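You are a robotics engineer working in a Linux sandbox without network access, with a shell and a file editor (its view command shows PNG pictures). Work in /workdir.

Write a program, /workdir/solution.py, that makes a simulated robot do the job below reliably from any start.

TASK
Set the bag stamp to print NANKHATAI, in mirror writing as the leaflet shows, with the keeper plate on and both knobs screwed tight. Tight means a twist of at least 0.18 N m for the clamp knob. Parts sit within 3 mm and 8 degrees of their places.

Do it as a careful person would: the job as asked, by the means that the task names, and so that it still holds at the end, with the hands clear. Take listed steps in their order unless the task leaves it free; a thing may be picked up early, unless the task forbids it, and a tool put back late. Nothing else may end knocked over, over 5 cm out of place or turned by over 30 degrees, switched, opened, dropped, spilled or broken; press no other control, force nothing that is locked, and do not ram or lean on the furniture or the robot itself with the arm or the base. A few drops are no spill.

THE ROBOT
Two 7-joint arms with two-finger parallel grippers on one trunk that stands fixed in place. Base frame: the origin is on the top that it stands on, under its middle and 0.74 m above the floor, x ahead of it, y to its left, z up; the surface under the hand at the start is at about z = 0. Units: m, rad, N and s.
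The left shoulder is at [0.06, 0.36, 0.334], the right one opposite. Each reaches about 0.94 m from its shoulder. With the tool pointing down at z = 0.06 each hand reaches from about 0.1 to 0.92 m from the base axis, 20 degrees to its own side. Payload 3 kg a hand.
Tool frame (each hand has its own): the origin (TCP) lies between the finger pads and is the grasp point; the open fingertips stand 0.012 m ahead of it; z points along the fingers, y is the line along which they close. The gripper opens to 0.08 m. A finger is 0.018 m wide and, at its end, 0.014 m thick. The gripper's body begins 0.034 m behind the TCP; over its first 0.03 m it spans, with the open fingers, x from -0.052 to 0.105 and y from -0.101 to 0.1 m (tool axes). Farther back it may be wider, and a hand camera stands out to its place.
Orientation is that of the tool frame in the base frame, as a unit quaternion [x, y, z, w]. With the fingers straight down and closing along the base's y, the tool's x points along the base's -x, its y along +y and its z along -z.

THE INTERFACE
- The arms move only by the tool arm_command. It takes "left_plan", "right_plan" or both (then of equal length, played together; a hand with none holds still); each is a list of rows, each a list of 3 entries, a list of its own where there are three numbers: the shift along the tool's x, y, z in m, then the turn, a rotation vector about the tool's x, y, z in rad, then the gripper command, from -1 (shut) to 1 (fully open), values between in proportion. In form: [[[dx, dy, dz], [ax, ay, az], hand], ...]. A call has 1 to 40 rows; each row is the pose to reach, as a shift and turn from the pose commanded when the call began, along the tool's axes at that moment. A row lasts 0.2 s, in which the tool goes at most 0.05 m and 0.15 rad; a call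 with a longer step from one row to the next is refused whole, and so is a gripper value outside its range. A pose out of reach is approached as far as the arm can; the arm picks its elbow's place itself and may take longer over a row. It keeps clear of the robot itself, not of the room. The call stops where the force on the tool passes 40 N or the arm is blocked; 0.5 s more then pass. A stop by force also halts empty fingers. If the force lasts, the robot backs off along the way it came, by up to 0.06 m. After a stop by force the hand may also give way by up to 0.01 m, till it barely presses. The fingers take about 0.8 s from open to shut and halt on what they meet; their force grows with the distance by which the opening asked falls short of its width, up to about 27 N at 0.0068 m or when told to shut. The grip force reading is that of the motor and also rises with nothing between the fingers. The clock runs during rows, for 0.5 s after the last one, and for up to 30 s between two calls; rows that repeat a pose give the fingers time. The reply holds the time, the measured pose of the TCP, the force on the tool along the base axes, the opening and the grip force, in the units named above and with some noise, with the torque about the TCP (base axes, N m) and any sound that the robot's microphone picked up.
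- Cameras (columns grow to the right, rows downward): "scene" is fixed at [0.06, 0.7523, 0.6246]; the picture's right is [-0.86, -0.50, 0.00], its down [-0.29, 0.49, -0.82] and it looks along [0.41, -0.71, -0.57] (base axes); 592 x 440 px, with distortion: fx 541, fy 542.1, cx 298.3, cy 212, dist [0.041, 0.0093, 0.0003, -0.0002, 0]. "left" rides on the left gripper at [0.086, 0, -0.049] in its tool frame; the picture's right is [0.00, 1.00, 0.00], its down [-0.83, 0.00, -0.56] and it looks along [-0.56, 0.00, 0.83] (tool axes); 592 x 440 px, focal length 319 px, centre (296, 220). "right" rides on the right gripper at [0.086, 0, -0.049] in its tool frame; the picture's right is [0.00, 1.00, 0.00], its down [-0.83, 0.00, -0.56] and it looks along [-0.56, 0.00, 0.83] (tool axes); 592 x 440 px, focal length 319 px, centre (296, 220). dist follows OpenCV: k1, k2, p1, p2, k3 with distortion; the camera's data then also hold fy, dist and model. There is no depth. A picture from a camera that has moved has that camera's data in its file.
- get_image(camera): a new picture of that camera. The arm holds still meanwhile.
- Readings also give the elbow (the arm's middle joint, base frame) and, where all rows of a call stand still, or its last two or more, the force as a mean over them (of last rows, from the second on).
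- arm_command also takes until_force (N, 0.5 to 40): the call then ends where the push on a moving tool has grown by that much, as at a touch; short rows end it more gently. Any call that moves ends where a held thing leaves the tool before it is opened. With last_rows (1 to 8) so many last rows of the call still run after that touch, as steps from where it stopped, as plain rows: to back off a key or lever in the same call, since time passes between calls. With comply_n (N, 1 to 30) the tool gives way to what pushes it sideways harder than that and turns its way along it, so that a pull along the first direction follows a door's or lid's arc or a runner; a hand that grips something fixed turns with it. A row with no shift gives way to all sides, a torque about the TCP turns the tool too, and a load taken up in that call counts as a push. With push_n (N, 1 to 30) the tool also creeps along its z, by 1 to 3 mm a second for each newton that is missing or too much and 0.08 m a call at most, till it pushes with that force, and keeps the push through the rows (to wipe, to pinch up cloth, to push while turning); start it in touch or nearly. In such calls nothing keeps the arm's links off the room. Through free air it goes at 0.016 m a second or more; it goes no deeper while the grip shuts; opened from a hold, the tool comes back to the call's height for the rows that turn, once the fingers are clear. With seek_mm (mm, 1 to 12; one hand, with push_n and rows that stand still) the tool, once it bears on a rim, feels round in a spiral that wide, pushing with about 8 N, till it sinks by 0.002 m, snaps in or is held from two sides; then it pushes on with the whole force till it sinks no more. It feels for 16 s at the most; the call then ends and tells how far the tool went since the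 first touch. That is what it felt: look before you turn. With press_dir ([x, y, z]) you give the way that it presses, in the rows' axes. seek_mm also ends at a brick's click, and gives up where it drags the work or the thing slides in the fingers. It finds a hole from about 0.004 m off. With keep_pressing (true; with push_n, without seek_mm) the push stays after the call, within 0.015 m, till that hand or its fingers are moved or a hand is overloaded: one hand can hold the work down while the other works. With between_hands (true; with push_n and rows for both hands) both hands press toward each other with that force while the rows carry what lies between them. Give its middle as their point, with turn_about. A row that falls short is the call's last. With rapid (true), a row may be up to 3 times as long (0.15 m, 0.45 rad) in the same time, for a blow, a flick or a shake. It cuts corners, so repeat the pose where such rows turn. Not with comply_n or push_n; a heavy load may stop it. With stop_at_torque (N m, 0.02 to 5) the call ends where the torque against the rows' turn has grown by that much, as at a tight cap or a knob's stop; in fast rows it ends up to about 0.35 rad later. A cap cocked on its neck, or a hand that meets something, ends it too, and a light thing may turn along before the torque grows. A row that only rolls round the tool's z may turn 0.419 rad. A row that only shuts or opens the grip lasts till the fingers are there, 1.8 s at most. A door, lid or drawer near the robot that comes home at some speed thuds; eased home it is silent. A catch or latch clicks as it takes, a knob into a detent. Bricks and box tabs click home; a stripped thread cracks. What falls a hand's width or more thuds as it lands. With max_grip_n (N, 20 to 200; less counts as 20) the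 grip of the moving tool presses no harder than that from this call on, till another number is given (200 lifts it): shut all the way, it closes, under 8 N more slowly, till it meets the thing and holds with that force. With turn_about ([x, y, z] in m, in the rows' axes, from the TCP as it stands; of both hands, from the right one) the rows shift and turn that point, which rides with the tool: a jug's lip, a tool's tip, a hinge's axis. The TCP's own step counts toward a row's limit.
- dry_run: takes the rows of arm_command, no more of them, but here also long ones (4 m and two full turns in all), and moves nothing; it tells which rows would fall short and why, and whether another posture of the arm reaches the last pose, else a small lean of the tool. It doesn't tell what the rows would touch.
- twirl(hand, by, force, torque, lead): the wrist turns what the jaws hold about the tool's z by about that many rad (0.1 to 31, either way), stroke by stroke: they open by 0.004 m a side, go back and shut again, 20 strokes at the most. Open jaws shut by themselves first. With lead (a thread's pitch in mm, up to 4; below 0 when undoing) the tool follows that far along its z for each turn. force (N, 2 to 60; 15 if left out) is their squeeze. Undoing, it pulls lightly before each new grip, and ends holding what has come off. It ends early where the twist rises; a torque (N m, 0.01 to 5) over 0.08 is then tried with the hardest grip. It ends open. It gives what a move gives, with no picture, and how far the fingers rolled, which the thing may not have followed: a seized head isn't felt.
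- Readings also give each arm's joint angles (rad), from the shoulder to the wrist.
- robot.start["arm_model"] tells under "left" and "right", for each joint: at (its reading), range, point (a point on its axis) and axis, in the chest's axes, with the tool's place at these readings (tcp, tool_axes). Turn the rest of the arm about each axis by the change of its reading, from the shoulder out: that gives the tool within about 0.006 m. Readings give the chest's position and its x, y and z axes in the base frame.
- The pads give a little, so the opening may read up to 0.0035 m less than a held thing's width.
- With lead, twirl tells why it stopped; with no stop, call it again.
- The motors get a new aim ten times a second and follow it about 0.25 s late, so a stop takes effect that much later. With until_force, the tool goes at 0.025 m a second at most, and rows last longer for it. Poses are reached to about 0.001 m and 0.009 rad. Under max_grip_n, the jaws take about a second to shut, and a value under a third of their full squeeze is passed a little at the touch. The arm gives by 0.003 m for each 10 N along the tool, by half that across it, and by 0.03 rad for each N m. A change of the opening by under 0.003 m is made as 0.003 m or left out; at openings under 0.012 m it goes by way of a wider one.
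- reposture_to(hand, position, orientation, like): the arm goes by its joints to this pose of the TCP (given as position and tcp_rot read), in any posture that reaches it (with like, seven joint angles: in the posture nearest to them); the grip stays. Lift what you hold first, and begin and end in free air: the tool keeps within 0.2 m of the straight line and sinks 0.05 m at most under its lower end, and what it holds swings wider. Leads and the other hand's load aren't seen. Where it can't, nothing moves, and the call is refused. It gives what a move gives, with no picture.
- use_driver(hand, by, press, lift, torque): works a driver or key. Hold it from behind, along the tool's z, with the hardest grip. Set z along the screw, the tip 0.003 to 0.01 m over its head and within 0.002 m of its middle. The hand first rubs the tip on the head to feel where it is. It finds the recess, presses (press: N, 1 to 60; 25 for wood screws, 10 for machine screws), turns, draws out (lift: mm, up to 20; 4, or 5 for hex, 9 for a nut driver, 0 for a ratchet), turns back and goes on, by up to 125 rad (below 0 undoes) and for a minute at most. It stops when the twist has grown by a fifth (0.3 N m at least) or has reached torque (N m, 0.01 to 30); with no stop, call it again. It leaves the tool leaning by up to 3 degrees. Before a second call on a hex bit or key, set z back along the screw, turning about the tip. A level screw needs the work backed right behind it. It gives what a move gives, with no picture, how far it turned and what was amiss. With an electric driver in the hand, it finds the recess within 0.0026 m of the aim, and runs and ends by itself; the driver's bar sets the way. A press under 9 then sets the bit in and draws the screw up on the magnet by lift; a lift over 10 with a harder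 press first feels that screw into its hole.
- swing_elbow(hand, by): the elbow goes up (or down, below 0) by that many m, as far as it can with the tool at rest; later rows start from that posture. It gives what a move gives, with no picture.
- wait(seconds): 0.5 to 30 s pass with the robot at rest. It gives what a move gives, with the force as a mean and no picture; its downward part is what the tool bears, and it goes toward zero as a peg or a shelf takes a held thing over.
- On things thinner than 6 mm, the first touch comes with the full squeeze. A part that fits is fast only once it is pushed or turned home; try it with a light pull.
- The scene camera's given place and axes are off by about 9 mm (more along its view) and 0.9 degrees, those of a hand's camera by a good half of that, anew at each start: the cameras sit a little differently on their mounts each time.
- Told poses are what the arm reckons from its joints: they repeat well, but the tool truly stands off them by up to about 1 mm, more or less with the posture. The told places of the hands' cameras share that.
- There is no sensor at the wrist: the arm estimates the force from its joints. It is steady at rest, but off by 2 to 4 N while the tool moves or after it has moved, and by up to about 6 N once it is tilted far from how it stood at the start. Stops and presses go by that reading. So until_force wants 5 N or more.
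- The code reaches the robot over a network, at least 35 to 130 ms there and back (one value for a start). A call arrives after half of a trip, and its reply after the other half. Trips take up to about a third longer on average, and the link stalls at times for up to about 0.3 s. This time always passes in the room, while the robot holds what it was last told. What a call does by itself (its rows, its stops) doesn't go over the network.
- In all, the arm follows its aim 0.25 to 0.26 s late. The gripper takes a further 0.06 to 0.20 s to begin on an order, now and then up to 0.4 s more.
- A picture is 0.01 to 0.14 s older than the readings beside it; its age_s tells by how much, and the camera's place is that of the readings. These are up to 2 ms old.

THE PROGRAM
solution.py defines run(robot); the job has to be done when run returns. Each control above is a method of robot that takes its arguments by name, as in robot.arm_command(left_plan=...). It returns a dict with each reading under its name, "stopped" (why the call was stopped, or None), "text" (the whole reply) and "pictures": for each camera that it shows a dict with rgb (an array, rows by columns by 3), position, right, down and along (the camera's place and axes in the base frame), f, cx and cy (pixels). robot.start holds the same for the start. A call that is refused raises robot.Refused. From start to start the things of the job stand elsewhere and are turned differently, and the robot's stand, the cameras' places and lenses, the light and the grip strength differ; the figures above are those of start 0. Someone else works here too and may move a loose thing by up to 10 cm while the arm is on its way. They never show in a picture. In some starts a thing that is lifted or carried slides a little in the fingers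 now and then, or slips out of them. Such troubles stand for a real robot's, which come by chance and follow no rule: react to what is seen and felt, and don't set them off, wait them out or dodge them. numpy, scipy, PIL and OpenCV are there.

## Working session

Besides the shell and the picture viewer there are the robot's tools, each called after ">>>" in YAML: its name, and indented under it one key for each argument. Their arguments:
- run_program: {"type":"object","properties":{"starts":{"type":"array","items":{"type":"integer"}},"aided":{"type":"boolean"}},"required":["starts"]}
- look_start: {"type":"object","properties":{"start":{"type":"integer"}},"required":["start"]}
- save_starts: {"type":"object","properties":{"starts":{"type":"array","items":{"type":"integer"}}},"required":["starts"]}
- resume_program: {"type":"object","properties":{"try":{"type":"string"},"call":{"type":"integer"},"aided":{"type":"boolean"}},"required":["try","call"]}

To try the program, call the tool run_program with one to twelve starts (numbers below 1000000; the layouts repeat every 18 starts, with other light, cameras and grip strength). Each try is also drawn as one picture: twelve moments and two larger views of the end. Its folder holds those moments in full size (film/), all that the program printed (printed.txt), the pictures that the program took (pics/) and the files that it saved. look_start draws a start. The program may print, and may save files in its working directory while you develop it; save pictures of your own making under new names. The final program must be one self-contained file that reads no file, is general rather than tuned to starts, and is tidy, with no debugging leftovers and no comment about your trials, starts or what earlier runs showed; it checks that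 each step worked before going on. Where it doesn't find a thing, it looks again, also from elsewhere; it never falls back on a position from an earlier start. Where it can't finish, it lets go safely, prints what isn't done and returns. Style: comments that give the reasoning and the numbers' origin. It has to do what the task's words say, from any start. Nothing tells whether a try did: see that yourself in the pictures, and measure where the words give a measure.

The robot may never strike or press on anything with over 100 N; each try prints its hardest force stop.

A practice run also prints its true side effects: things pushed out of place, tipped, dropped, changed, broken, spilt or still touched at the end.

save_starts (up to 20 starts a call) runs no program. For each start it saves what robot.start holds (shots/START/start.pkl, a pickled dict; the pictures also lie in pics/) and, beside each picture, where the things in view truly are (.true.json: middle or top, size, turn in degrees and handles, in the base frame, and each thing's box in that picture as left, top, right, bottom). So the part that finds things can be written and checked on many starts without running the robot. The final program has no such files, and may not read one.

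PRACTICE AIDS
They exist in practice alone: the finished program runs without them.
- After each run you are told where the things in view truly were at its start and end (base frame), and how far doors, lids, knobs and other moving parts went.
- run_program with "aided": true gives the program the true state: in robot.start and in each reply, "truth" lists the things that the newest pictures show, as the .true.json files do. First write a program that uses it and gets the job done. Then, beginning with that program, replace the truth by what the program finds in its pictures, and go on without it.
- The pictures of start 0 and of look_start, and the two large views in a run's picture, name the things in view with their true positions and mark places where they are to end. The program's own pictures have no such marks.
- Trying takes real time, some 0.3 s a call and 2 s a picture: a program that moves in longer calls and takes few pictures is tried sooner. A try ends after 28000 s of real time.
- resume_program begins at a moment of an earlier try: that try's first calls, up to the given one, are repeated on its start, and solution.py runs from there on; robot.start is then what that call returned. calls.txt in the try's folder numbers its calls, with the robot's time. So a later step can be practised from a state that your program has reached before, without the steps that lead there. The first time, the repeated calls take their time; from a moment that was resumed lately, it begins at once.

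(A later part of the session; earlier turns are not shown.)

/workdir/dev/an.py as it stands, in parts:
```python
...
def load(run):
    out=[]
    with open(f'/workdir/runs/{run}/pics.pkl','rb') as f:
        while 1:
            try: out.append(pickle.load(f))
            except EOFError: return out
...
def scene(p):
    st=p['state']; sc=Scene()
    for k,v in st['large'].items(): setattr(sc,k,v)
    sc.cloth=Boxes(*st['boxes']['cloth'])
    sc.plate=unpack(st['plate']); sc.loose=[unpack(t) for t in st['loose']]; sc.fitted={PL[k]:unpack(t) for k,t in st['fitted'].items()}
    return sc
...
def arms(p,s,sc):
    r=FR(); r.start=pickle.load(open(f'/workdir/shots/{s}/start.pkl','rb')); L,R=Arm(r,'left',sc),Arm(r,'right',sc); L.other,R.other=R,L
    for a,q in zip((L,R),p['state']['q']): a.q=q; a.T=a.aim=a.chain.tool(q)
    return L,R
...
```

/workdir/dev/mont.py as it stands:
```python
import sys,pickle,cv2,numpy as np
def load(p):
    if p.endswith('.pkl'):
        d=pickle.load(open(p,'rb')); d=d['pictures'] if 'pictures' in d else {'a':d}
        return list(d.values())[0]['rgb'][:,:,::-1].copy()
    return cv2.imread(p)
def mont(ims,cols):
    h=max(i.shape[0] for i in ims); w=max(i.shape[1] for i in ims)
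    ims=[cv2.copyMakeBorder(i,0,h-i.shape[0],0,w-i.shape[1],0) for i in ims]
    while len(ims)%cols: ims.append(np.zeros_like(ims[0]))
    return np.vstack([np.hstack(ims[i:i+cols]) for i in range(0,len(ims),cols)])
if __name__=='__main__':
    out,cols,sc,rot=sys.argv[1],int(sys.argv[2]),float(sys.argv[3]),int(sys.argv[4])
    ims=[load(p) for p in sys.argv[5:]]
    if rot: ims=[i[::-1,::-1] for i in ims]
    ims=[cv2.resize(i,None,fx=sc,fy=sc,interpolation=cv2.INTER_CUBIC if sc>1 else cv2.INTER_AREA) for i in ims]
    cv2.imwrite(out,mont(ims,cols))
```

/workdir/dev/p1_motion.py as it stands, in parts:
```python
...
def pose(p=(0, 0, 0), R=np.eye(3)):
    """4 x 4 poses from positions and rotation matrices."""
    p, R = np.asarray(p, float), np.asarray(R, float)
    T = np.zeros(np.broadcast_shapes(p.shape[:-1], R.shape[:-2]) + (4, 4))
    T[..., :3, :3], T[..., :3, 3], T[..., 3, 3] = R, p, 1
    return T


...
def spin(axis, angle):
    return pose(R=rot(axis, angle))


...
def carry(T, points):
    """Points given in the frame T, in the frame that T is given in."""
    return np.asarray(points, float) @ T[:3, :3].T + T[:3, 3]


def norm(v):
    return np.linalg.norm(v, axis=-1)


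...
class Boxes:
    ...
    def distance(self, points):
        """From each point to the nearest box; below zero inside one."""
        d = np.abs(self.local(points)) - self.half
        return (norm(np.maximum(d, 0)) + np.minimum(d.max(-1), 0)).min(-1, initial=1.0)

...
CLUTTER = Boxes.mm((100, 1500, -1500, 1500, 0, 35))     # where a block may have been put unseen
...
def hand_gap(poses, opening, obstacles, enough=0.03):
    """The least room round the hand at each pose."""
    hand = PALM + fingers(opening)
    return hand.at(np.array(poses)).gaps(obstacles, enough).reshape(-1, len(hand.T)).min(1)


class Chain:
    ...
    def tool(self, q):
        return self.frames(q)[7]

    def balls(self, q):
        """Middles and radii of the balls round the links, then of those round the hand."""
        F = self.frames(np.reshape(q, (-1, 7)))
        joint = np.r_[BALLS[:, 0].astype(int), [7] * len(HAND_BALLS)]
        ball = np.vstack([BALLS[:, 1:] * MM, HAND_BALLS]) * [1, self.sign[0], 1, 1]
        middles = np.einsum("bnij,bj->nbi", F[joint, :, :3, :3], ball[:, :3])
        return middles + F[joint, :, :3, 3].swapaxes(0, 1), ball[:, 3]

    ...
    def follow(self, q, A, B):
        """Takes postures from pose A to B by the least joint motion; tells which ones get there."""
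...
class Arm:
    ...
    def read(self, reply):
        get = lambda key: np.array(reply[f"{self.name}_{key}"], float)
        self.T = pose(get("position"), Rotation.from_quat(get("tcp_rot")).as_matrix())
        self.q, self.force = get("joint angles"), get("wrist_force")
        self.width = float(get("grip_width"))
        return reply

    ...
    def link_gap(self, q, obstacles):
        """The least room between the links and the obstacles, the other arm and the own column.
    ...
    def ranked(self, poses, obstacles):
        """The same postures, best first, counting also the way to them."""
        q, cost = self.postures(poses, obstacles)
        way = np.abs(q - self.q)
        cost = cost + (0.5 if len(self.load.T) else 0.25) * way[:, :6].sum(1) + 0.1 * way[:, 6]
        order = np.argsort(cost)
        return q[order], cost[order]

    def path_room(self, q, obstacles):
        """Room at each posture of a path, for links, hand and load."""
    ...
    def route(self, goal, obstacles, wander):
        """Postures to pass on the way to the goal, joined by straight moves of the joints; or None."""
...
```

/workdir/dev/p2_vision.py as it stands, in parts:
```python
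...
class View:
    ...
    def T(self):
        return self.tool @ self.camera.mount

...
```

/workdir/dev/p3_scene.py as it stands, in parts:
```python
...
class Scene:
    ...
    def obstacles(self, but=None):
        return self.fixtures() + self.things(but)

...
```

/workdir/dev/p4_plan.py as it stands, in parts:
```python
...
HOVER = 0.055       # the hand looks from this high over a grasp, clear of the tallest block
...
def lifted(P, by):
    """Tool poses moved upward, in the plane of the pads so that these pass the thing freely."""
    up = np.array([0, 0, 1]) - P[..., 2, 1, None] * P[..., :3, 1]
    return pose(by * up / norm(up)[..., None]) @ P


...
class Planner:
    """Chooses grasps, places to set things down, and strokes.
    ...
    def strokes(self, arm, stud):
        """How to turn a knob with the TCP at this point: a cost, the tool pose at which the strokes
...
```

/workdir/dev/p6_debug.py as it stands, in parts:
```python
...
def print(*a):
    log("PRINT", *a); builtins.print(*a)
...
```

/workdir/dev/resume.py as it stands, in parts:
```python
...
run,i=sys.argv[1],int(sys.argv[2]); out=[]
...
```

```bash
cd /workdir; cat runs/021_start3/log.txt | cut -c1-220; cat > dev/t44.py <<'E'
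exec(open('/workdir/dev/an.py').read().split("if __name__")[0])
P=load('021_start3'); p=P[-1]; sc=scene(p); L,R=arms(p,3,sc); pl=Planner(sc); R.opening=.066
H=R.T.copy(); H2=lifted(H,-HOVER); R.q=R.chain.follow(R.q[None],H,H2)[0][0]; R.T=H2
stud=carry(sc.holder,[.115,0,.036]); c,Q,st=pl.strokes(L,stud); print(c,Q,st,R.q,L.q)
L.opening=L.width=.034; poses=[lifted(Q,HOVER),*(Q@spin(2,np.linspace(0,st,4)))]
q,cost=L.ranked(poses,sc.obstacles()); print(q[:5],cost[:5],len(q))
if len(q):
    print(L.path_room(q[:3],sc.obstacles()+CLUTTER),L.link_gap(q[:3],sc.obstacles()))
    for w in (False,True): t0=time.time(); print(L.route(q[0],sc.obstacles()+CLUTTER,w),time.time()-t0)
E
export OMP_NUM_THREADS=1; python3 dev/t44.py
```

```text
[0 0s] [('knob', array([ 0.23, -0.41,  0.01]))] dict_keys([Place(name='the keeper plate', shape=Shape(edges=Edges(points=array([[-0.13, -0.02,  0.  ],
       [-0.13, -0.02,  0.  ],
       [-0.13, -0.02,  0.  ],
       ...,
       [-0.08,  0.01,  0.  ],
       [-0.08,  0.01,  0.  ],
       [-0.08,  0.01,  0.  ]], shape=(1158, 3)), along=array([[1., 0., 0.],
       [1., 0., 0.],
       [1., 0., 0.],
       ...,
       [0., 1., 0.],
       [0., 1., 0.],
       [0., 1., 0.]], shape=(1158, 3)), normal=array([[0., 0., 1.],
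       [0., 0., 1.],
       [0., 0., 1.],
       ...,
       [1., 0., 0.],
       [1., 0., 0.],
       [1., 0., 0.]], shape=(1158, 3)), averted=array([[ 0., -1.,  0.],
       [ 0., -1.,  0.],
       [ 0., -1.,  0.],
       ...,
       [-0., -0., -1.],
       [-0., -0., -1.],
       [-0., -0., -1.]], shape=(1158, 3)), cue=array(['brass', 'brass', 'brass', ..., 'brass', 'brass', 'brass'], shape=(1158,), dtype=object)), solid=Boxes(T=array([[[ 1.  ,  0.  ,  0.  ,  0.  ],
        [ 0.  ,  1.  ,  0.  , -0.02],
        [ 0.  ,  0.  ,  1.  ,  0.  ],
        [ 0.  ,  0.  ,  0.  ,  1.  ]],

       [[ 1.  ,  0.  ,  0.  , -0.11],
        [ 0.  ,  1.  ,  0.  ,  0.  ],
        [ 0.  ,  0.  ,  1.  ,  0.  ],
        [ 0.  ,  0.  ,  0.  ,  1.  ]],

       [[ 1.  ,  0.  ,  0.  ,  0.  ],
        [ 0.  ,  1.  ,  0.  ,  0.02],
        [ 0.  ,  0.  ,  1.  ,  0.  ],
        [ 0.  ,  0.  ,  0.  ,  1.  ]],

       [[ 1.  ,  0.  ,  0.  ,  0.11],
        [ 0.  ,  1.  ,  0.  ,  0.  ],
        [ 0.  ,  0.  ,  1.  ,  0.  ],
        [ 0.  ,  0.  ,  0.  ,  1.  ]]]), half=array([[0.13, 0.01, 0.  ],
       [0.03, 0.01, 0.  ],
       [0.13, 0.01, 0.  ],
       [0.03, 0.01, 0.  ]])), cue='brass', parts=[array([[-0.13, -0.02,  0.  ],
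       [ 0.13, -0.02,  0.  ],
       [ 0.13,  0.02,  0.  ],
       [-0.13,  0.02,  0.  ],
       [-0.13, -0.02,  0.  ],
       [ 0.13, -0.02,  0.  ],
       [ 0.13,  0.02,  0.  ],
       [-0.13,  0.02,  0.  ]])], glyph=[], mark=(0, 0, 0)), seats=[array([[1.  , 0.  , 0.  , 0.  ],
       [0.  , 1.  , 0.  , 0.  ],
       [0.  , 0.  , 1.  , 0.02],
       [0.  , 0.  , 0.  , 1.  ]]), array([[-1.  , -0.  ,  0.  ,  0.  ],
       [ 0.  , -1.  ,  0.  ,  0.  ],
       [ 0.  ,  0.  ,  1.  ,  0.02],
       [ 0.  ,  0.  ,  0.  ,  1.  ]])], jam=0.011), Place(name='knob 1', shape=Shape(edges=Edges(points=array([[ 0.01,  0.  ,  0.01],
       [ 0.01,  0.  ,  0.01],
       [ 0.01,  0.  ,  0.01],
       [ 0.01,  0.01,  0.01],
       [ 0.01,  0.01,  0.01],
       [ 0.01,  0.01,  0.01],
       [ 0.01,  0.01,  0.01],
       [ 0.01,  0.01,  0.01],
       [ 0.01,  0.01,  0.01],
       [ 0.  ,  0.01,  0.01],
       [ 0.  ,  0.01,  0.01],
       [ 0.  ,  0.01,  0.01],
       [-0.  ,  0.01,  0.01],
       [-0.  ,  0.01,  0.01],
       [-0.  ,  0.01,  0.01],
       [-0.01,  0.01,  0.01],
       [-0.01,  0.01,  0.01],
       [-0.01,  0.01,  0.01],
       [-0.01,  0.01,  0.01],
       [-0.01,  0.01,  0.01],
       [-0.01,  0.01,  0.01],
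       [-0.01,  0.  ,  0.01],
       [-0.01,  0.  ,  0.01],
       [-0.01,  0.  ,  0.01],
       [-0.01, -0.  ,  0.01],
       [-0.01, -0.  ,  0.01],
       [-0.01, -0.  ,  0.01],
       [-0.01, -0.01,  0.01],
       [-0.01, -0.01,  0.01],
       [-0.01, -0.01,  0.01],
       [-0.01, -0.01,  0.01],
       [-0.01, -0.01,  0.01],
       [-0.01, -0.01,  0.01],
       [-0.  , -0.01,  0.01],
       [-0.  , -0.01,  0.01],
       [-0.  , -0.01,  0.01],
       [ 0.  , -0.01,  0.01],
       [ 0.  , -0.01,  0.01],
       [ 0.  , -0.01,  0.01],
       [ 0.01, -0.01,  0.01],
       [ 0.01, -0.01,  0.01],
       [ 0.01, -0.01,  0.01],
       [ 0.01, -0.01,  0.01],
       [ 0.01, -0.01,  0.01],
       [ 0.01, -0.01,  0.01],
       [ 0.01, -0.  ,  0.01],
       [ 0.01, -0.  ,  0.01],
       [ 0.01, -0.  ,  0.01],
       [ 0.  ,  0.  ,  0.01],
       [ 0.  ,  0.  ,  0.01],
       [ 0.  ,  0.  ,  0.01],
       [-0.  ,  0.  ,  0.01],
       [-0.  ,  0.  ,  0.01],
       [-0.  ,  0.  ,  0.01],
       [-0.  , -0.  ,  0.01],
       [-0.  , -0.  ,  0.01],
       [-0.  , -0.  ,  0.01],
       [ 0.  , -0.  ,  0.01],
       [ 0.  , -0.  ,  0.01],
       [ 0.  , -0.  ,  0.01],
       [ 0.01, -0.  ,  0.  ],
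       [ 0.01, -0.01,  0.  ],
       [ 0.01, -0.01,  0.  ],
       [ 0.01, -0.01,  0.  ],
       [ 0.01, -0.01,  0.  ],
       [ 0.01, -0.01,  0.  ],
       [ 0.01, -0.01,  0.  ],
       [ 0.  , -0.01,  0.  ],
       [ 0.  , -0.01,  0.  ],
       [ 0.  , -0.01,  0.  ],
       [-0.  , -0.01,  0.  ],
       [-0.  , -0.01,  0.  ],
       [-0.  , -0.01,  0.  ],
       [-0.01, -0.01,  0.  ],
       [-0.01, -0.01,  0.  ],
       [-0.01, -0.01,  0.  ],
       [-0.01, -0.01,  0.  ],
       [-0.01, -0.01,  0.  ],
       [-0.01, -0.01,  0.  ],
       [-0.01, -0.  ,  0.  ],
       [-0.01, -0.  ,  0.  ],
       [-0.01, -0.  ,  0.  ],
       [-0.01,  0.  ,  0.  ],
       [-0.01,  0.  ,  0.  ],
       [-0.01,  0.  ,  0.  ],
       [-0.01,  0.01,  0.  ],
       [-0.01,  0.01,  0.  ],
       [-0.01,  0.01,  0.  ],
       [-0.01,  0.01,  0.  ],
       [-0.01,  0.01,  0.  ],
       [-0.01,  0.01,  0.  ],
       [-0.  ,  0.01,  0.  ],
       [-0.  ,  0.01,  0.  ],
       [-0.  ,  0.01,  0.  ],
       [ 0.  ,  0.01,  0.  ],
       [ 0.  ,  0.01,  0.  ],
       [ 0.  ,  0.01,  0.  ],
       [ 0.01,  0.01,  0.  ],
       [ 0.01,  0.01,  0.  ],
       [ 0.01,  0.01,  0.  ],
       [ 0.01,  0.01,  0.  ],
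       [ 0.01,  0.01,  0.  ],
       [ 0.01,  0.01,  0.  ],
       [ 0.01,  0.  ,  0.  ],
       [ 0.01,  0.  ,  0.  ],
       [ 0.01,  0.  ,  0.  ],
       [ 0.01, -0.  ,  0.  ],
       [ 0.01, -0.  ,  0.  ],
       [ 0.01, -0.  ,  0.  ],
       [ 0.01, -0.  ,  0.  ],
       [ 0.  , -0.01,  0.  ],
       [ 0.  , -0.01,  0.  ],
       [ 0.  , -0.01,  0.  ],
       [-0.  , -0.01,  0.  ],
       [-0.  , -0.01,  0.  ],
       [-0.  , -0.01,  0.  ],
       [-0.01, -0.  ,  0.  ],
       [-0.01, -0.  ,  0.  ],
       [-0.01, -0.  ,  0.  ],
       [-0.01,  0.  ,  0.  ],
       [-0.01,  0.  ,  0.  ],
       [-0.01,  0.  ,  0.  ],
       [-0.  ,  0.01,  0.  ],
       [-0.  ,  0.01,  0.  ],
       [-0.  ,  0.01,  0.  ],
       [ 0.  ,  0.01,  0.  ],
       [ 0.  ,  0.01,  0.  ],
       [ 0.  ,  0.01,  0.  ],
       [ 0.01,  0.  ,  0.  ],
       [ 0.01,  0.  ,  0.  ],
       [ 0.01,  0.  ,  0.  ],
       [ 0.01, -0.  ,  0.  ],
       [ 0.  , -0.  ,  0.  ],
       [ 0.  , -0.  ,  0.  ],
       [-0.  , -0.  ,  0.  ],
       [-0.  , -0.  ,  0.  ],
       [-0.  , -0.  ,  0.  ],
       [-0.  ,  0.  ,  0.  ],
       [-0.  ,  0.  ,  0.  ],
       [-0.  ,  0.  ,  0.  ],
       [ 0.  ,  0.  ,  0.  ],
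       [ 0.  ,  0.  ,  0.  ],
       [ 0.  ,  0.  ,  0.  ],
       [ 0.  , -0.  ,  0.  ],
       [ 0.01,  0.  ,  0.  ],
       [ 0.01,  0.  ,  0.01],
       [ 0.01,  0.  ,  0.  ],
       [ 0.01,  0.  ,  0.01],
       [ 0.01,  0.01,  0.  ],
       [ 0.01,  0.01,  0.01],
       [ 0.01,  0.01,  0.  ],
       [ 0.01,  0.01,  0.01],
       [ 0.  ,  0.01,  0.  ],
       [ 0.  ,  0.01,  0.01],
       [ 0.  ,  0.01,  0.  ],
       [ 0.  ,  0.01,  0.01],
       [-0.  ,  0.01,  0.  ],
       [-0.  ,  0.01,  0.01],
       [-0.  ,  0.01,  0.  ],
       [-0.  ,  0.01,  0.01],
       [-0.01,  0.01,  0.  ],
       [-0.01,  0.01,  0.01],
       [-0.01,  0.01,  0.  ],
       [-0.01,  0.01,  0.01],
       [-0.01,  0.  ,  0.  ],
       [-0.01,  0.  ,  0.01],
       [-0.01,  0.  ,  0.  ],
       [-0.01,  0.  ,  0.01],
       [-0.01, -0.  ,  0.  ],
       [-0.01, -0.  ,  0.01],
       [-0.01, -0.  ,  0.  ],
       [-0.01, -0.  ,  0.01],
       [-0.01, -0.01,  0.  ],
       [-0.01, -0.01,  0.01],
       [-0.01, -0.01,  0.  ],
       [-0.01, -0.01,  0.01],
       [-0.  , -0.01,  0.  ],
       [-0.  , -0.01,  0.01],
       [-0.  , -0.01,  0.  ],
       [-0.  , -0.01,  0.01],
       [ 0.  , -0.01,  0.  ],
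       [ 0.  , -0.01,  0.01],
       [ 0.  , -0.01,  0.  ],
       [ 0.  , -0.01,  0.01],
       [ 0.01, -0.01,  0.  ],
       [ 0.01, -0.01,  0.01],
       [ 0.01, -0.01,  0.  ],
       [ 0.01, -0.01,  0.01],
       [ 0.01, -0.  ,  0.  ],
       [ 0.01, -0.  ,  0.01],
       [ 0.01, -0.  ,  0.  ],
       [ 0.01, -0.  ,  0.01]]), along=array([[-0.13,  0.99,  0.  ],
       [-0.13,  0.99,  0.  ],
       [-0.38,  0.92,  0.  ],
       [-0.38,  0.92,  0.  ],
       [-0.61,  0.79,  0.  ],
       [-0.61,  0.79,  0.  ],
       [-0.79,  0.61,  0.  ],
       [-0.79,  0.61,  0.  ],
       [-0.92,  0.38,  0.  ],
       [-0.92,  0.38,  0.  ],
       [-0.99,  0.13,  0.  ],
       [-0.99,  0.13,  0.  ],
       [-0.99, -0.13,  0.  ],
       [-0.99, -0.13,  0.  ],
       [-0.92, -0.38,  0.  ],
       [-0.92, -0.38,  0.  ],
       [-0.79, -0.61,  0.  ],
       [-0.79, -0.61,  0.  ],
       [-0.61, -0.79,  0.  ],
       [-0.61, -0.79,  0.  ],
       [-0.38, -0.92,  0.  ],
       [-0.38, -0.92,  0.  ],
       [-0.13, -0.99,  0.  ],
       [-0.13, -0.99,  0.  ],
       [ 0.13, -0.99,  0.  ],
       [ 0.13, -0.99,  0.  ],
       [ 0.38, -0.92,  0.  ],
       [ 0.38, -0.92,  0.  ],
       [ 0.61, -0.79,  0.  ],
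       [ 0.61, -0.79,  0.  ],
       [ 0.79, -0.61,  0.  ],
       [ 0.79, -0.61,  0.  ],
       [ 0.92, -0.38,  0.  ],
       [ 0.92, -0.38,  0.  ],
       [ 0.99, -0.13,  0.  ],
       [ 0.99, -0.13,  0.  ],
       [ 0.99,  0.13,  0.  ],
       [ 0.99,  0.13,  0.  ],
       [ 0.92,  0.38,  0.  ],
       [ 0.92,  0.38,  0.  ],
       [ 0.79,  0.61,  0.  ],
       [ 0.79,  0.61,  0.  ],
       [ 0.61,  0.79,  0.  ],
       [ 0.61,  0.79,  0.  ],
       [ 0.38,  0.92,  0.  ],
       [ 0.38,  0.92,  0.  ],
       [ 0.13,  0.99,  0.  ],
       [ 0.13,  0.99,  0.  ],
       [-0.26,  0.97,  0.  ],
       [-0.71,  0.71,  0.  ],
       [-0.97,  0.26,  0.  ],
       [-0.97, -0.26,  0.  ],
       [-0.71, -0.71,  0.  ],
       [-0.26, -0.97,  0.  ],
       [ 0.26, -0.97,  0.  ],
       [ 0.71, -0.71,  0.  ],
       [ 0.97, -0.26,  0.  ],
       [ 0.97,  0.26,  0.  ],
       [ 0.71,  0.71,  0.  ],
       [ 0.26,  0.97,  0.  ],
       [-0.38, -0.92,  0.  ],
       [-0.38, -0.92,  0.  ],
       [-0.61, -0.79,  0.  ],
       [-0.61, -0.79,  0.  ],
       [-0.79, -0.61,  0.  ],
       [-0.79, -0.61,  0.  ],
       [-0.92, -0.38,  0.  ],
       [-0.92, -0.38,  0.  ],
       [-0.99, -0.13,  0.  ],
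       [-0.99, -0.13,  0.  ],
       [-0.99,  0.13,  0.  ],
       [-0.99,  0.13,  0.  ],
       [-0.92,  0.38,  0.  ],
       [-0.92,  0.38,  0.  ],
       [-0.79,  0.61,  0.  ],
       [-0.79,  0.61,  0.  ],
       [-0.61,  0.79,  0.  ],
       [-0.61,  0.79,  0.  ],
       [-0.38,  0.92,  0.  ],
       [-0.38,  0.92,  0.  ],
       [-0.13,  0.99,  0.  ],
       [-0.13,  0.99,  0.  ],
       [ 0.13,  0.99,  0.  ],
       [ 0.13,  0.99,  0.  ],
       [ 0.38,  0.92,  0.  ],
       [ 0.38,  0.92,  0.  ],
       [ 0.61,  0.79,  0.  ],
       [ 0.61,  0.79,  0.  ],
       [ 0.79,  0.61,  0.  ],
       [ 0.79,  0.61,  0.  ],
       [ 0.92,  0.38,  0.  ],
       [ 0.92,  0.38,  0.  ],
       [ 0.99,  0.13,  0.  ],
       [ 0.99,  0.13,  0.  ],
       [ 0.99, -0.13,  0.  ],
       [ 0.99, -0.13,  0.  ],
       [ 0.92, -0.38,  0.  ],
       [ 0.92, -0.38,  0.  ],
       [ 0.79, -0.61,  0.  ],
       [ 0.79, -0.61,  0.  ],
       [ 0.61, -0.79,  0.  ],
       [ 0.61, -0.79,  0.  ],
       [ 0.38, -0.92,  0.  ],
       [ 0.38, -0.92,  0.  ],
       [ 0.13, -0.99,  0.  ],
       [ 0.13, -0.99,  0.  ],
       [-0.13, -0.99,  0.  ],
       [-0.13, -0.99,  0.  ],
       [-0.38, -0.92,  0.  ],
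       [-0.61, -0.79,  0.  ],
       [-0.79, -0.61,  0.  ],
       [-0.92, -0.38,  0.  ],
       [-0.99, -0.13,  0.  ],
       [-0.99,  0.13,  0.  ],
       [-0.92,  0.38,  0.  ],
       [-0.79,  0.61,  0.  ],
       [-0.61,  0.79,  0.  ],
       [-0.38,  0.92,  0.  ],
       [-0.13,  0.99,  0.  ],
       [ 0.13,  0.99,  0.  ],
       [ 0.38,  0.92,  0.  ],
       [ 0.61,  0.79,  0.  ],
       [ 0.79,  0.61,  0.  ],
       [ 0.92,  0.38,  0.  ],
       [ 0.99,  0.13,  0.  ],
       [ 0.99, -0.13,  0.  ],
       [ 0.92, -0.38,  0.  ],
       [ 0.79, -0.61,  0.  ],
       [ 0.61, -0.79,  0.  ],
       [ 0.38, -0.92,  0.  ],
       [ 0.13, -0.99,  0.  ],
       [-0.13, -0.99,  0.  ],
       [-0.71, -0.71,  0.  ],
       [-0.97, -0.26,  0.  ],
       [-0.97,  0.26,  0.  ],
       [-0.71,  0.71,  0.  ],
       [-0.26,  0.97,  0.  ],
       [ 0.26,  0.97,  0.  ],
       [ 0.71,  0.71,  0.  ],
       [ 0.97,  0.26,  0.  ],
       [ 0.97, -0.26,  0.  ],
       [ 0.71, -0.71,  0.  ],
       [ 0.26, -0.97,  0.  ],
       [-0.26, -0.97,  0.  ],
       [-0.13,  0.99,  0.  ],
       [-0.13,  0.99,  0.  ],
       [-0.38,  0.92,  0.  ],
       [-0.38,  0.92,  0.  ],
       [-0.61,  0.79,  0.  ],
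       [-0.61,  0.79,  0.  ],
       [-0.79,  0.61,  0.  ],
       [-0.79,  0.61,  0.  ],
       [-0.92,  0.38,  0.  ],
       [-0.92,  0.38,  0.  ],
       [-0.99,  0.13,  0.  ],
       [-0.99,  0.13,  0.  ],
       [-0.99, -0.13,  0.  ],
       [-0.99, -0.13,  0.  ],
       [-0.92, -0.38,  0.  ],
       [-0.92, -0.38,  0.  ],
       [-0.79, -0.61,  0.  ],
       [-0.79, -0.61,  0.  ],
       [-0.61, -0.79,  0.  ],
       [-0.61, -0.79,  0.  ],
       [-0.38, -0.92,  0.  ],
       [-0.38, -0.92,  0.  ],
       [-0.13, -0.99,  0.  ],
       [-0.13, -0.99,  0.  ],
       [ 0.13, -0.99,  0.  ],
       [ 0.13, -0.99,  0.  ],
       [ 0.38, -0.92,  0.  ],
       [ 0.38, -0.92,  0.  ],
       [ 0.61, -0.79,  0.  ],
       [ 0.61, -0.79,  0.  ],
       [ 0.79, -0.61,  0.  ],
       [ 0.79, -0.61,  0.  ],
       [ 0.92, -0.38,  0.  ],
       [ 0.92, -0.38,  0.  ],
       [ 0.99, -0.13,  0.  ],
       [ 0.99, -0.13,  0.  ],
       [ 0.99,  0.13,  0.  ],
       [ 0.99,  0.13,  0.  ],
       [ 0.92,  0.38,  0.  ],
       [ 0.92,  0.38,  0.  ],
       [ 0.79,  0.61,  0.  ],
       [ 0.79,  0.61,  0.  ],
       [ 0.61,  0.79,  0.  ],
       [ 0.61,  0.79,  0.  ],
       [ 0.38,  0.92,  0.  ],
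       [ 0.38,  0.92,  0.  ],
       [ 0.13,  0.99,  0.  ],
       [ 0.13,  0.99,  0.  ]]), normal=array([[ 0.  ,  0.  ,  1.  ],
       [ 0.  ,  0.  ,  1.  ],
       [ 0.  ,  0.  ,  1.  ],
       [ 0.  ,  0.  ,  1.  ],
       [ 0.  ,  0.  ,  1.  ],
       [ 0.  ,  0.  ,  1.  ],
       [ 0.  ,  0.  ,  1.  ],
       [ 0.  ,  0.  ,  1.  ],
       [ 0.  ,  0.  ,  1.  ],
       [ 0.  ,  0.  ,  1.  ],
       [ 0.  ,  0.  ,  1.  ],
       [ 0.  ,  0.  ,  1.  ],
       [ 0.  ,  0.  ,  1.  ],
       [ 0.  ,  0.  ,  1.  ],
       [ 0.  ,  0.  ,  1.  ],
       [ 0.  ,  0.  ,  1.  ],
       [ 0.  ,  0.  ,  1.  ],
       [ 0.  ,  0.  ,  1.  ],
       [ 0.  ,  0.  ,  1.  ],
       [ 0.  ,  0.  ,  1.  ],
       [ 0.  ,  0.  ,  1.  ],
       [ 0.  ,  0.  ,  1.  ],
       [ 0.  ,  0.  ,  1.  ],
       [ 0.  ,  0.  ,  1.  ],
       [ 0.  ,  0.  ,  1.  ],
       [ 0.  ,  0.  ,  1.  ],
       [ 0.  ,  0.  ,  1.  ],
       [ 0.  ,  0.  ,  1.  ],
       [ 0.  ,  0.  ,  1.  ],
       [ 0.  ,  0.  ,  1.  ],
       [ 0.  ,  0.  ,  1.  ],
       [ 0.  ,  0.  ,  1.  ],
       [ 0.  ,  0.  ,  1.  ],
       [ 0.  ,  0.  ,  1.  ],
       [ 0.  ,  0.  ,  1.  ],
       [ 0.  ,  0.  ,  1.  ],
       [ 0.  ,  0.  ,  1.  ],
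       [ 0.  ,  0.  ,  1.  ],
< truncated lines 479-508 >
..., -1.  ],
       [ 0.  , -0.  , -1.  ],
       [ 0.  , -0.  , -1.  ],
       [ 0.  , -0.  , -1.  ],
       [ 0.  , -0.  , -1.  ],
       [ 0.  , -0.  , -1.  ],
       [ 0.  , -0.  , -1.  ],
       [ 0.  , -0.  , -1.  ],
       [ 0.  , -0.  , -1.  ],
       [ 0.  , -0.  , -1.  ],
       [ 0.  , -0.  , -1.  ],
       [ 0.  , -0.  , -1.  ],
       [ 0.  , -0.  , -1.  ],
       [ 0.  , -0.  , -1.  ],
       [ 0.  , -0.  , -1.  ],
       [ 0.  , -0.  , -1.  ],
       [ 0.  , -0.  , -1.  ],
       [ 0.  , -0.  , -1.  ],
       [ 0.  , -0.  , -1.  ],
       [ 0.  , -0.  , -1.  ],
       [ 0.  , -0.  , -1.  ],
       [ 0.  , -0.  , -1.  ],
       [ 0.  , -0.  , -1.  ],
       [ 0.  , -0.  , -1.  ],
       [ 0.  , -0.  , -1.  ],
       [ 0.  , -0.  , -1.  ],
       [ 0.  , -0.  , -1.  ],
       [ 0.  , -0.  , -1.  ],
       [ 0.  , -0.  , -1.  ],
       [ 0.  , -0.  , -1.  ],
       [ 0.  , -0.  , -1.  ],
       [ 0.  , -0.  , -1.  ],
       [ 0.  , -0.  , -1.  ],
       [ 0.  , -0.  , -1.  ],
       [ 0.  , -0.  , -1.  ],
       [ 0.  , -0.  , -1.  ],
       [ 0.  , -0.  , -1.  ],
       [ 0.  , -0.  , -1.  ],
       [ 0.  , -0.  , -1.  ],
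       [ 0.  , -0.  , -1.  ],
       [ 0.  , -0.  , -1.  ],
       [ 0.  ,  0.  , -1.  ],
       [ 0.  ,  0.  , -1.  ],
       [ 0.  ,  0.  , -1.  ],
       [ 0.  ,  0.  , -1.  ],
       [ 0.  ,  0.  , -1.  ],
       [ 0.  ,  0.  , -1.  ],
       [ 0.  ,  0.  , -1.  ],
       [ 0.  ,  0.  , -1.  ],
       [ 0.  ,  0.  , -1.  ],
       [ 0.  ,  0.  , -1.  ],
       [ 0.  ,  0.  , -1.  ],
       [ 0.  ,  0.  , -1.  ],
       [ 0.  ,  0.  , -1.  ],
       [ 0.  ,  0.  , -1.  ],
       [ 0.  ,  0.  , -1.  ],
       [ 0.  ,  0.  , -1.  ],
       [ 0.  ,  0.  , -1.  ],
       [ 0.  ,  0.  , -1.  ],
       [ 0.  ,  0.  , -1.  ],
       [ 0.  ,  0.  , -1.  ],
       [ 0.  ,  0.  , -1.  ],
       [ 0.  ,  0.  , -1.  ],
       [ 0.  ,  0.  , -1.  ],
       [ 0.  ,  0.  , -1.  ],
       [ 0.  ,  0.  , -1.  ],
       [ 0.  ,  0.  , -1.  ],
       [ 0.  ,  0.  , -1.  ],
       [ 0.  ,  0.  , -1.  ],
       [ 0.  ,  0.  , -1.  ],
       [ 0.  ,  0.  , -1.  ],
       [ 0.  ,  0.  , -1.  ],
       [ 0.  ,  0.  , -1.  ],
       [ 0.  ,  0.  , -1.  ],
       [ 0.  ,  0.  , -1.  ],
       [ 0.  ,  0.  , -1.  ],
       [ 0.  ,  0.  , -1.  ],
       [ 0.99,  0.13,  0.  ],
       [ 0.99,  0.13,  0.  ],
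       [ 0.92,  0.38,  0.  ],
       [ 0.92,  0.38,  0.  ],
       [ 0.79,  0.61,  0.  ],
       [ 0.79,  0.61,  0.  ],
       [ 0.61,  0.79,  0.  ],
       [ 0.61,  0.79,  0.  ],
       [ 0.38,  0.92,  0.  ],
       [ 0.38,  0.92,  0.  ],
       [ 0.13,  0.99,  0.  ],
       [ 0.13,  0.99,  0.  ],
       [-0.13,  0.99,  0.  ],
       [-0.13,  0.99,  0.  ],
       [-0.38,  0.92,  0.  ],
       [-0.38,  0.92,  0.  ],
       [-0.61,  0.79,  0.  ],
       [-0.61,  0.79,  0.  ],
       [-0.79,  0.61,  0.  ],
       [-0.79,  0.61,  0.  ],
       [-0.92,  0.38,  0.  ],
       [-0.92,  0.38,  0.  ],
       [-0.99,  0.13,  0.  ],
       [-0.99,  0.13,  0.  ],
       [-0.99, -0.13,  0.  ],
       [-0.99, -0.13,  0.  ],
       [-0.92, -0.38,  0.  ],
       [-0.92, -0.38,  0.  ],
       [-0.79, -0.61,  0.  ],
       [-0.79, -0.61,  0.  ],
       [-0.61, -0.79,  0.  ],
       [-0.61, -0.79,  0.  ],
       [-0.38, -0.92,  0.  ],
       [-0.38, -0.92,  0.  ],
       [-0.13, -0.99,  0.  ],
       [-0.13, -0.99,  0.  ],
       [ 0.13, -0.99,  0.  ],
       [ 0.13, -0.99,  0.  ],
       [ 0.38, -0.92,  0.  ],
       [ 0.38, -0.92,  0.  ],
       [ 0.61, -0.79,  0.  ],
       [ 0.61, -0.79,  0.  ],
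       [ 0.79, -0.61,  0.  ],
       [ 0.79, -0.61,  0.  ],
       [ 0.92, -0.38,  0.  ],
       [ 0.92, -0.38,  0.  ],
       [ 0.99, -0.13,  0.  ],
       [ 0.99, -0.13,  0.  ]]), averted=array([[ 0.,  0.,  0.],
       [ 0.,  0.,  0.],
       [ 0.,  0.,  0.],
       [ 0.,  0.,  0.],
       [ 0.,  0.,  0.],
       [ 0.,  0.,  0.],
       [ 0.,  0.,  0.],
       [ 0.,  0.,  0.],
       [ 0.,  0.,  0.],
       [ 0.,  0.,  0.],
       [ 0.,  0.,  0.],
       [ 0.,  0.,  0.],
       [ 0.,  0.,  0.],
       [ 0.,  0.,  0.],
       [ 0.,  0.,  0.],
       [ 0.,  0.,  0.],
       [ 0.,  0.,  0.],
       [ 0.,  0.,  0.],
       [ 0.,  0.,  0.],
       [ 0.,  0.,  0.],
       [ 0.,  0.,  0.],
       [ 0.,  0.,  0.],
       [ 0.,  0.,  0.],
       [ 0.,  0.,  0.],
       [ 0.,  0.,  0.],
       [ 0.,  0.,  0.],
       [ 0.,  0.,  0.],
       [ 0.,  0.,  0.],
       [ 0.,  0.,  0.],
       [ 0.,  0.,  0.],
       [ 0.,  0.,  0.],
       [ 0.,  0.,  0.],
       [ 0.,  0.,  0.],
       [ 0.,  0.,  0.],
       [ 0.,  0.,  0.],
       [ 0.,  0.,  0.],
       [ 0.,  0.,  0.],
       [ 0.,  0.,  0.],
       [ 0.,  0.,  0.],
       [ 0.,  0.,  0.],
       [ 0.,  0.,  0.],
       [ 0.,  0.,  0.],
       [ 0.,  0.,  0.],
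       [ 0.,  0.,  0.],
       [ 0.,  0.,  0.],
       [ 0.,  0.,  0.],
       [ 0.,  0.,  0.],
       [ 0.,  0.,  0.],
       [ 0.,  0.,  0.],
       [ 0.,  0.,  0.],
       [ 0.,  0.,  0.],
       [ 0.,  0.,  0.],
       [ 0.,  0.,  0.],
       [ 0.,  0.,  0.],
       [ 0.,  0.,  0.],
       [ 0.,  0.,  0.],
       [ 0.,  0.,  0.],
       [ 0.,  0.,  0.],
       [ 0.,  0.,  0.],
       [ 0.,  0.,  0.],
       [ 0.,  0.,  0.],
       [ 0.,  0.,  0.],
       [ 0.,  0.,  0.],
       [ 0.,  0.,  0.],
       [ 0.,  0.,  0.],
       [ 0.,  0.,  0.],
       [ 0.,  0.,  0.],
       [ 0.,  0.,  0.],
       [ 0.,  0.,  0.],
       [ 0.,  0.,  0.],
       [ 0.,  0.,  0.],
       [ 0.,  0.,  0.],
       [ 0.,  0.,  0.],
       [ 0.,  0.,  0.],
       [ 0.,  0.,  0.],
       [ 0.,  0.,  0.],
       [ 0.,  0.,  0.],
       [ 0.,  0.,  0.],
       [ 0.,  0.,  0.],
       [ 0.,  0.,  0.],
       [ 0.,  0.,  0.],
       [ 0.,  0.,  0.],
       [ 0.,  0.,  0.],
       [ 0.,  0.,  0.],
       [ 0.,  0.,  0.],
       [ 0.,  0.,  0.],
       [ 0.,  0.,  0.],
       [ 0.,  0.,  0.],
       [ 0.,  0.,  0.],
       [ 0.,  0.,  0.],
       [ 0.,  0.,  0.],
       [ 0.,  0.,  0.],
       [ 0.,  0.,  0.],
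       [ 0.,  0.,  0.],
       [ 0.,  0.,  0.],
       [ 0.,  0.,  0.],
       [ 0.,  0.,  0.],
       [ 0.,  0.,  0.],
       [ 0.,  0.,  0.],
       [ 0.,  0.,  0.],
       [ 0.,  0.,  0.],
       [ 0.,  0.,  0.],
       [ 0.,  0.,  0.],
       [ 0.,  0.,  0.],
       [ 0.,  0.,  0.],
       [ 0.,  0.,  0.],
       [ 0.,  0.,  0.],
       [ 0.,  0.,  0.],
       [ 0.,  0.,  0.],
       [ 0.,  0.,  0.],
       [ 0.,  0.,  0.],
       [ 0.,  0.,  0.],
       [ 0.,  0.,  0.],
       [ 0.,  0.,  0.],
       [ 0.,  0.,  0.],
       [ 0.,  0.,  0.],
       [ 0.,  0.,  0.],
       [ 0.,  0.,  0.],
       [ 0.,  0.,  0.],
       [ 0.,  0.,  0.],
       [ 0.,  0.,  0.],
       [ 0.,  0.,  0.],
       [ 0.,  0.,  0.],
       [ 0.,  0.,  0.],
       [ 0.,  0.,  0.],
       [ 0.,  0.,  0.],
       [ 0.,  0.,  0.],
       [ 0.,  0.,  0.],
       [ 0.,  0.,  0.],
       [ 0.,  0.,  0.],
       [ 0.,  0.,  0.],
       [ 0.,  0.,  0.],
       [ 0.,  0.,  0.],
       [ 0.,  0.,  0.],
       [ 0.,  0.,  0.],
       [ 0.,  0.,  0.],
       [ 0.,  0.,  0.],
       [ 0.,  0.,  0.],
       [ 0.,  0.,  0.],
       [ 0.,  0.,  0.],
       [ 0.,  0.,  0.],
       [ 0.,  0.,  0.],
       [ 0.,  0.,  0.],
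       [ 0.,  0.,  0.],
       [ 0.,  0., -1.],
       [ 0.,  0.,  1.],
       [ 0.,  0., -1.],
       [ 0.,  0.,  1.],
       [ 0.,  0., -1.],
       [ 0.,  0.,  1.],
       [ 0.,  0., -1.],
       [ 0.,  0.,  1.],
       [ 0.,  0., -1.],
       [ 0.,  0.,  1.],
       [ 0.,  0., -1.],
       [ 0.,  0.,  1.],
       [ 0.,  0., -1.],
       [ 0.,  0.,  1.],
       [ 0.,  0., -1.],
       [ 0.,  0.,  1.],
       [ 0.,  0., -1.],
       [ 0.,  0.,  1.],
       [ 0.,  0., -1.],
       [ 0.,  0.,  1.],
       [ 0.,  0., -1.],
       [ 0.,  0.,  1.],
       [ 0.,  0., -1.],
       [ 0.,  0.,  1.],
       [ 0.,  0., -1.],
       [ 0.,  0.,  1.],
       [ 0.,  0., -1.],
       [ 0.,  0.,  1.],
       [ 0.,  0., -1.],
       [ 0.,  0.,  1.],
       [ 0.,  0., -1.],
       [ 0.,  0.,  1.],
       [ 0.,  0., -1.],
       [ 0.,  0.,  1.],
       [ 0.,  0., -1.],
       [ 0.,  0.,  1.],
       [ 0.,  0., -1.],
       [ 0.,  0.,  1.],
       [ 0.,  0., -1.],
       [ 0.,  0.,  1.],
       [ 0.,  0., -1.],
       [ 0.,  0.,  1.],
       [ 0.,  0., -1.],
       [ 0.,  0.,  1.],
       [ 0.,  0., -1.],
       [ 0.,  0.,  1.],
       [ 0.,  0., -1.],
       [ 0.,  0.,  1.]]), cue=array(['', '', '', '', '', '', '', '', '', '', '', '', '', '', '', '', '', '', '', '', '', '', '', '', '', '', '', '', '', '', '', '', '', '', '', '', '', '', '', '', '', '', '', '', '', '',
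       '', '', '', '', '', '', '', '', '', '', '', '', '', '', '', '', '', '', '', '', '', '', '', '', '', '', '', '', '', '', '', '', '', '', '', '', '', '', '', '', '', '', '', '', '', '', '', '',
       '', '', '', '', '', '', '', '', '', '', '', '', '', '', '', '', '', '', '', '', '', '', '', '', '', '', '', '', '', '', '', '', '', '', '', '', '', '', '', '', '', '', '', '', '', '', '', '',
       '', '', '', '', '', '', '', '', '', '', '', '', '', '', '', '', '', '', '', '', '', '', '', '', '', '', '', '', '', '', '', '', '', '', '', '', '', '', '', '', '', '', '', '', '', '', '', ''],
      dtype=object)), solid=Boxes(T=array([[[ 1.  ,  0.  ,  0.  ,  0.  ],
        [ 0.  ,  1.  ,  0.  ,  0.  ],
        [ 0.  ,  0.  ,  1.  ,  0.01],
        [ 0.  ,  0.  ,  0.  ,  1.  ]],

       [[ 0.71, -0.71,  0.  ,  0.  ],
        [ 0.71,  0.71,  0.  ,  0.  ],
        [ 0.  ,  0.  ,  1.  ,  0.01],
        [ 0.  ,  0.  ,  0.  ,  1.  ]],

       [[ 0.  , -1.  ,  0.  ,  0.  ],
        [ 1.  ,  0.  ,  0.  ,  0.  ],
        [ 0.  ,  0.  ,  1.  ,  0.01],
        [ 0.  ,  0.  ,  0.  ,  1.  ]],

       [[-0.71, -0.71,  0.  ,  0.  ],
        [ 0.71, -0.71,  0.  ,  0.  ],
        [ 0.  ,  0.  ,  1.  ,  0.01],
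        [ 0.  ,  0.  ,  0.  ,  1.  ]]]), half=array([[0.01, 0.01, 0.01],
       [0.01, 0.01, 0.01],
       [0.01, 0.01, 0.01],
       [0.01, 0.01, 0.01]])), cue='dark', parts=[array([[ 0.01,  0.  ,  0.  ],
       [ 0.01,  0.  ,  0.  ],
       [ 0.01,  0.  ,  0.  ],
       [ 0.  ,  0.  ,  0.  ],
       [ 0.  ,  0.01,  0.  ],
       [ 0.  ,  0.01,  0.  ],
       [ 0.  ,  0.01,  0.  ],
       [-0.  ,  0.01,  0.  ],
       [-0.  ,  0.01,  0.  ],
       [-0.  ,  0.  ,  0.  ],
       [-0.01,  0.  ,  0.  ],
       [-0.01,  0.  ,  0.  ],
       [-0.01,  0.  ,  0.  ],
       [-0.01, -0.  ,  0.  ],
       [-0.01, -0.  ,  0.  ],
       [-0.  , -0.  ,  0.  ],
       [-0.  , -0.01,  0.  ],
       [-0.  , -0.01,  0.  ],
       [-0.  , -0.01,  0.  ],
       [ 0.  , -0.01,  0.  ],
       [ 0.  , -0.01,  0.  ],
       [ 0.  , -0.  ,  0.  ],
       [ 0.01, -0.  ,  0.  ],
       [ 0.01, -0.  ,  0.  ],
       [ 0.01,  0.  ,  0.  ],
       [ 0.01,  0.  ,  0.  ],
       [ 0.01,  0.01,  0.  ],
       [ 0.01,  0.01,  0.  ],
       [ 0.01,  0.01,  0.  ],
       [ 0.  ,  0.01,  0.  ],
       [ 0.  ,  0.01,  0.  ],
       [-0.  ,  0.01,  0.  ],
       [-0.01,  0.01,  0.  ],
       [-0.01,  0.01,  0.  ],
       [-0.01,  0.01,  0.  ],
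       [-0.01,  0.  ,  0.  ],
       [-0.01,  0.  ,  0.  ],
       [-0.01, -0.  ,  0.  ],
       [-0.01, -0.01,  0.  ],
       [-0.01, -0.01,  0.  ],
       [-0.01, -0.01,  0.  ],
       [-0.  , -0.01,  0.  ],
       [-0.  , -0.01,  0.  ],
       [ 0.  , -0.01,  0.  ],
       [ 0.01, -0.01,  0.  ],
       [ 0.01, -0.01,  0.  ],
       [ 0.01, -0.01,  0.  ],
       [ 0.01, -0.  ,  0.  ],
       [ 0.01,  0.  ,  0.01],
       [ 0.01,  0.  ,  0.01],
       [ 0.01,  0.01,  0.01],
       [ 0.01,  0.01,  0.01],
       [ 0.01,  0.01,  0.01],
       [ 0.  ,  0.01,  0.01],
       [ 0.  ,  0.01,  0.01],
       [-0.  ,  0.01,  0.01],
       [-0.01,  0.01,  0.01],
       [-0.01,  0.01,  0.01],
       [-0.01,  0.01,  0.01],
       [-0.01,  0.  ,  0.01],
       [-0.01,  0.  ,  0.01],
       [-0.01, -0.  ,  0.01],
       [-0.01, -0.01,  0.01],
       [-0.01, -0.01,  0.01],
       [-0.01, -0.01,  0.01],
       [-0.  , -0.01,  0.01],
       [-0.  , -0.01,  0.01],
       [ 0.  , -0.01,  0.01],
       [ 0.01, -0.01,  0.01],
       [ 0.01, -0.01,  0.01],
       [ 0.01, -0.01,  0.01],
       [ 0.01, -0.  ,  0.01]])], glyph=[], mark=(0, 0, 0.007)), seats=[array([[1.  , 0.  , 0.  , 0.12],
       [0.  , 1.  , 0.  , 0.  ],
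       [0.  , 0.  , 1.  , 0.03],
       [0.  , 0.  , 0.  , 1.  ]]), array([[ 0.87, -0.5 ,  0.  ,  0.12],
       [ 0.5 ,  0.87,  0.  ,  0.  ],
       [ 0.  ,  0.  ,  1.  ,  0.03],
       [ 0.  ,  0.  ,  0.  ,  1.  ]]), array([[ 0.5 , -0.87,  0.  ,  0.12],
       [ 0.87,  0.5 ,  0.  ,  0.  ],
       [ 0.  ,  0.  ,  1.  ,  0.03],
       [ 0.  ,  0.  ,  0.  ,  1.  ]]), array([[ 0.  , -1.  ,  0.  ,  0.12],
       [ 1.  ,  0.  ,  0.  ,  0.  ],
       [ 0.  ,  0.  ,  1.  ,  0.03],
       [ 0.  ,  0.  ,  0.  ,  1.  ]]), array([[-0.5 , -0.87,  0.  ,  0.12],
       [ 0.87, -0.5 ,  0.  ,  0.  ],
       [ 0.  ,  0.  ,  1.  ,  0.03],
       [ 0.  ,  0.  ,  0.  ,  1.  ]]), array([[-0.87, -0.5 ,  0.  ,  0.12],
       [ 0.5 , -0.87,  0.  ,  0.  ],
       [ 0.  ,  0.  ,  1.  ,  0.03],
       [ 0.  ,  0.  ,  0.  ,  1.  ]]), array([[-1.  , -0.  ,  0.  ,  0.12],
       [ 0.  , -1.  ,  0.  ,  0.  ],
       [ 0.  ,  0.  ,  1.  ,  0.03],
       [ 0.  ,  0.  ,  0.  ,  1.  ]]), array([[-0.87,  0.5 ,  0.  ,  0.12],
       [-0.5 , -0.87,  0.  ,  0.  ],
       [ 0.  ,  0.  ,  1.  ,  0.03],
       [ 0.  ,  0.  ,  0.  ,  1.  ]]), array([[-0.5 ,  0.87,  0.  ,  0.12],
       [-0.87, -0.5 ,  0.  ,  0.  ],
       [ 0.  ,  0.  ,  1.  ,  0.03],
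       [ 0.  ,  0.  ,  0.  ,  1.  ]]), array([[-0.  ,  1.  ,  0.  ,  0.12],
       [-1.  , -0.  ,  0.  ,  0.  ],
       [ 0.  ,  0.  ,  1.  ,  0.03],
       [ 0.  ,  0.  ,  0.  ,  1.  ]]), array([[ 0.5 ,  0.87,  0.  ,  0.12],
       [-0.87,  0.5 ,  0.  ,  0.  ],
       [ 0.  ,  0.  ,  1.  ,  0.03],
       [ 0.  ,  0.  ,  0.  ,  1.  ]]), array([[ 0.87,  0.5 ,  0.  ,  0.12],
       [-0.5 ,  0.87,  0.  ,  0.  ],
       [ 0.  ,  0.  ,  1.  ,  0.03],
       [ 0.  ,  0.  ,  0.  ,  1.  ]])], jam=0.003)])
[3 292s] steady right [-90.   0.  18.] -20.000000000000007
[8 305s] pic 0 steady right
[8 305s] holder 0.78 542 [-0.14 -0.11 -0.14] 0.11279569530078074
[11 311s] lower None above 0.2 [-1.2  1.4  0.3]
[17 330s] PRINT the left arm finds no way to [ 0.19 -0.15  0.09]
[17 330s] PRINT Not done: letter 1 (N) is not on; letter 2 (A) is not on; letter 3 (N) is not on; letter 4 (K) is not on; letter 5 (H) is not on; letter 6 (A) is not on; letter 7 (T) is not on; letter 8 (A) is not on; le
2.899259403855923 [[ 0.5   0.87  0.    0.19]
 [ 0.87 -0.5   0.   -0.15]
 [ 0.    0.   -1.    0.04]
 [ 0.    0.    0.    1.  ]] 2.617993877991494 [ 0.22  0.45  0.32  2.45 -0.02  0.59 -2.73] [-0.48 -0.76 -0.03  2.52 -0.02  1.38 -0.  ]
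[[ 1.09  0.37  0.22  2.29 -0.17  0.49 -0.65]
 [ 1.16  0.37  0.15  2.3  -0.12  0.48 -0.69]
 [ 1.01  0.38  0.29  2.29 -0.22  0.49 -0.61]
 [ 0.94  0.39  0.36  2.29 -0.28  0.5  -0.57]
 [ 0.87  0.4   0.42  2.29 -0.33  0.51 -0.54]] [2.9  3.04 3.11 3.3  3.48] 10
[0.02 0.01 0.02] [0.01 0.   0.01]
None 0.200761079788208
None 3.3586275577545166
```

```bash
cd /workdir
sed -i '/log(\[(str(t), t.middle)/d' dev/e23.py
cat >> dev/t44.py <<'E'
obs=sc.obstacles()+CLUTTER; goal=q[0]; ends=np.array([L.q,goal]); pts=L.chain.tool(ends)[:,:3,3]
def moved(q,point):
    T=L.chain.tool(q); (there,),(ok,)=L.chain.follow(q[None],T,pose(point,T[:3,:3])); return there if ok else q
for by in (0.05,0.17):
    out=np.outer([0,.7,1,.7,0],[0,0,0])+[0,0,by]; path=[L.q,*map(moved,np.linspace(*ends,5),np.linspace(*pts,5)+out),goal]
    for a,b in zip(path,path[1:]):
        qq=np.linspace(a,b,8); m,r=L.chain.balls(qq); th,_=R.chain.balls(R.q)
        d=(norm(m[:,6:,None]-th[0])-r-r[6:,None]); i=np.unravel_index(d.argmin(),d.shape)
        print(by,L.chain.tool(b)[:3,3],'room %.3f'%L.path_room(qq,obs).min(),'other %.3f'%d.min(),i[1]+6,i[2],'obst %.3f'%(obs.distance(m[:,6:19])-r[6:19]).min(),'hand %.3f'%hand_gap(L.chain.tool(qq),.034,obs).min())
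E
sed -i 's/^    for w in (False,True).*/    pass/' dev/t44.py; export OMP_NUM_THREADS=1; python3 dev/t44.py | tail -12
```

```text
0.05 [0.34 0.52 0.47] room 0.030 other 0.444 8 8 obst 0.152 hand 0.030
0.05 [0.3  0.35 0.39] room 0.030 other 0.326 25 13 obst 0.154 hand 0.030
0.05 [0.26 0.18 0.31] room 0.030 other 0.192 25 13 obst 0.105 hand 0.030
0.05 [0.23 0.02 0.22] room 0.025 other 0.046 19 14 obst 0.015 hand 0.030
0.05 [ 0.19 -0.15  0.14] room -0.020 other -0.020 19 14 obst 0.002 hand 0.030
0.05 [ 0.19 -0.15  0.09] room 0.012 other 0.044 16 12 obst 0.002 hand 0.030
0.17 [0.34 0.52 0.59] room 0.030 other 0.444 8 8 obst 0.152 hand 0.030
0.17 [0.3  0.35 0.51] room 0.030 other 0.375 25 12 obst 0.167 hand 0.030
0.17 [0.26 0.18 0.43] room 0.030 other 0.230 25 13 obst 0.102 hand 0.030
0.17 [0.23 0.02 0.34] room 0.021 other 0.082 19 13 obst 0.011 hand 0.030
0.17 [ 0.19 -0.15  0.26] room -0.016 other -0.016 20 12 obst -0.011 hand 0.030
0.17 [ 0.19 -0.15  0.09] room -0.001 other 0.017 20 12 obst -0.011 hand 0.030
```

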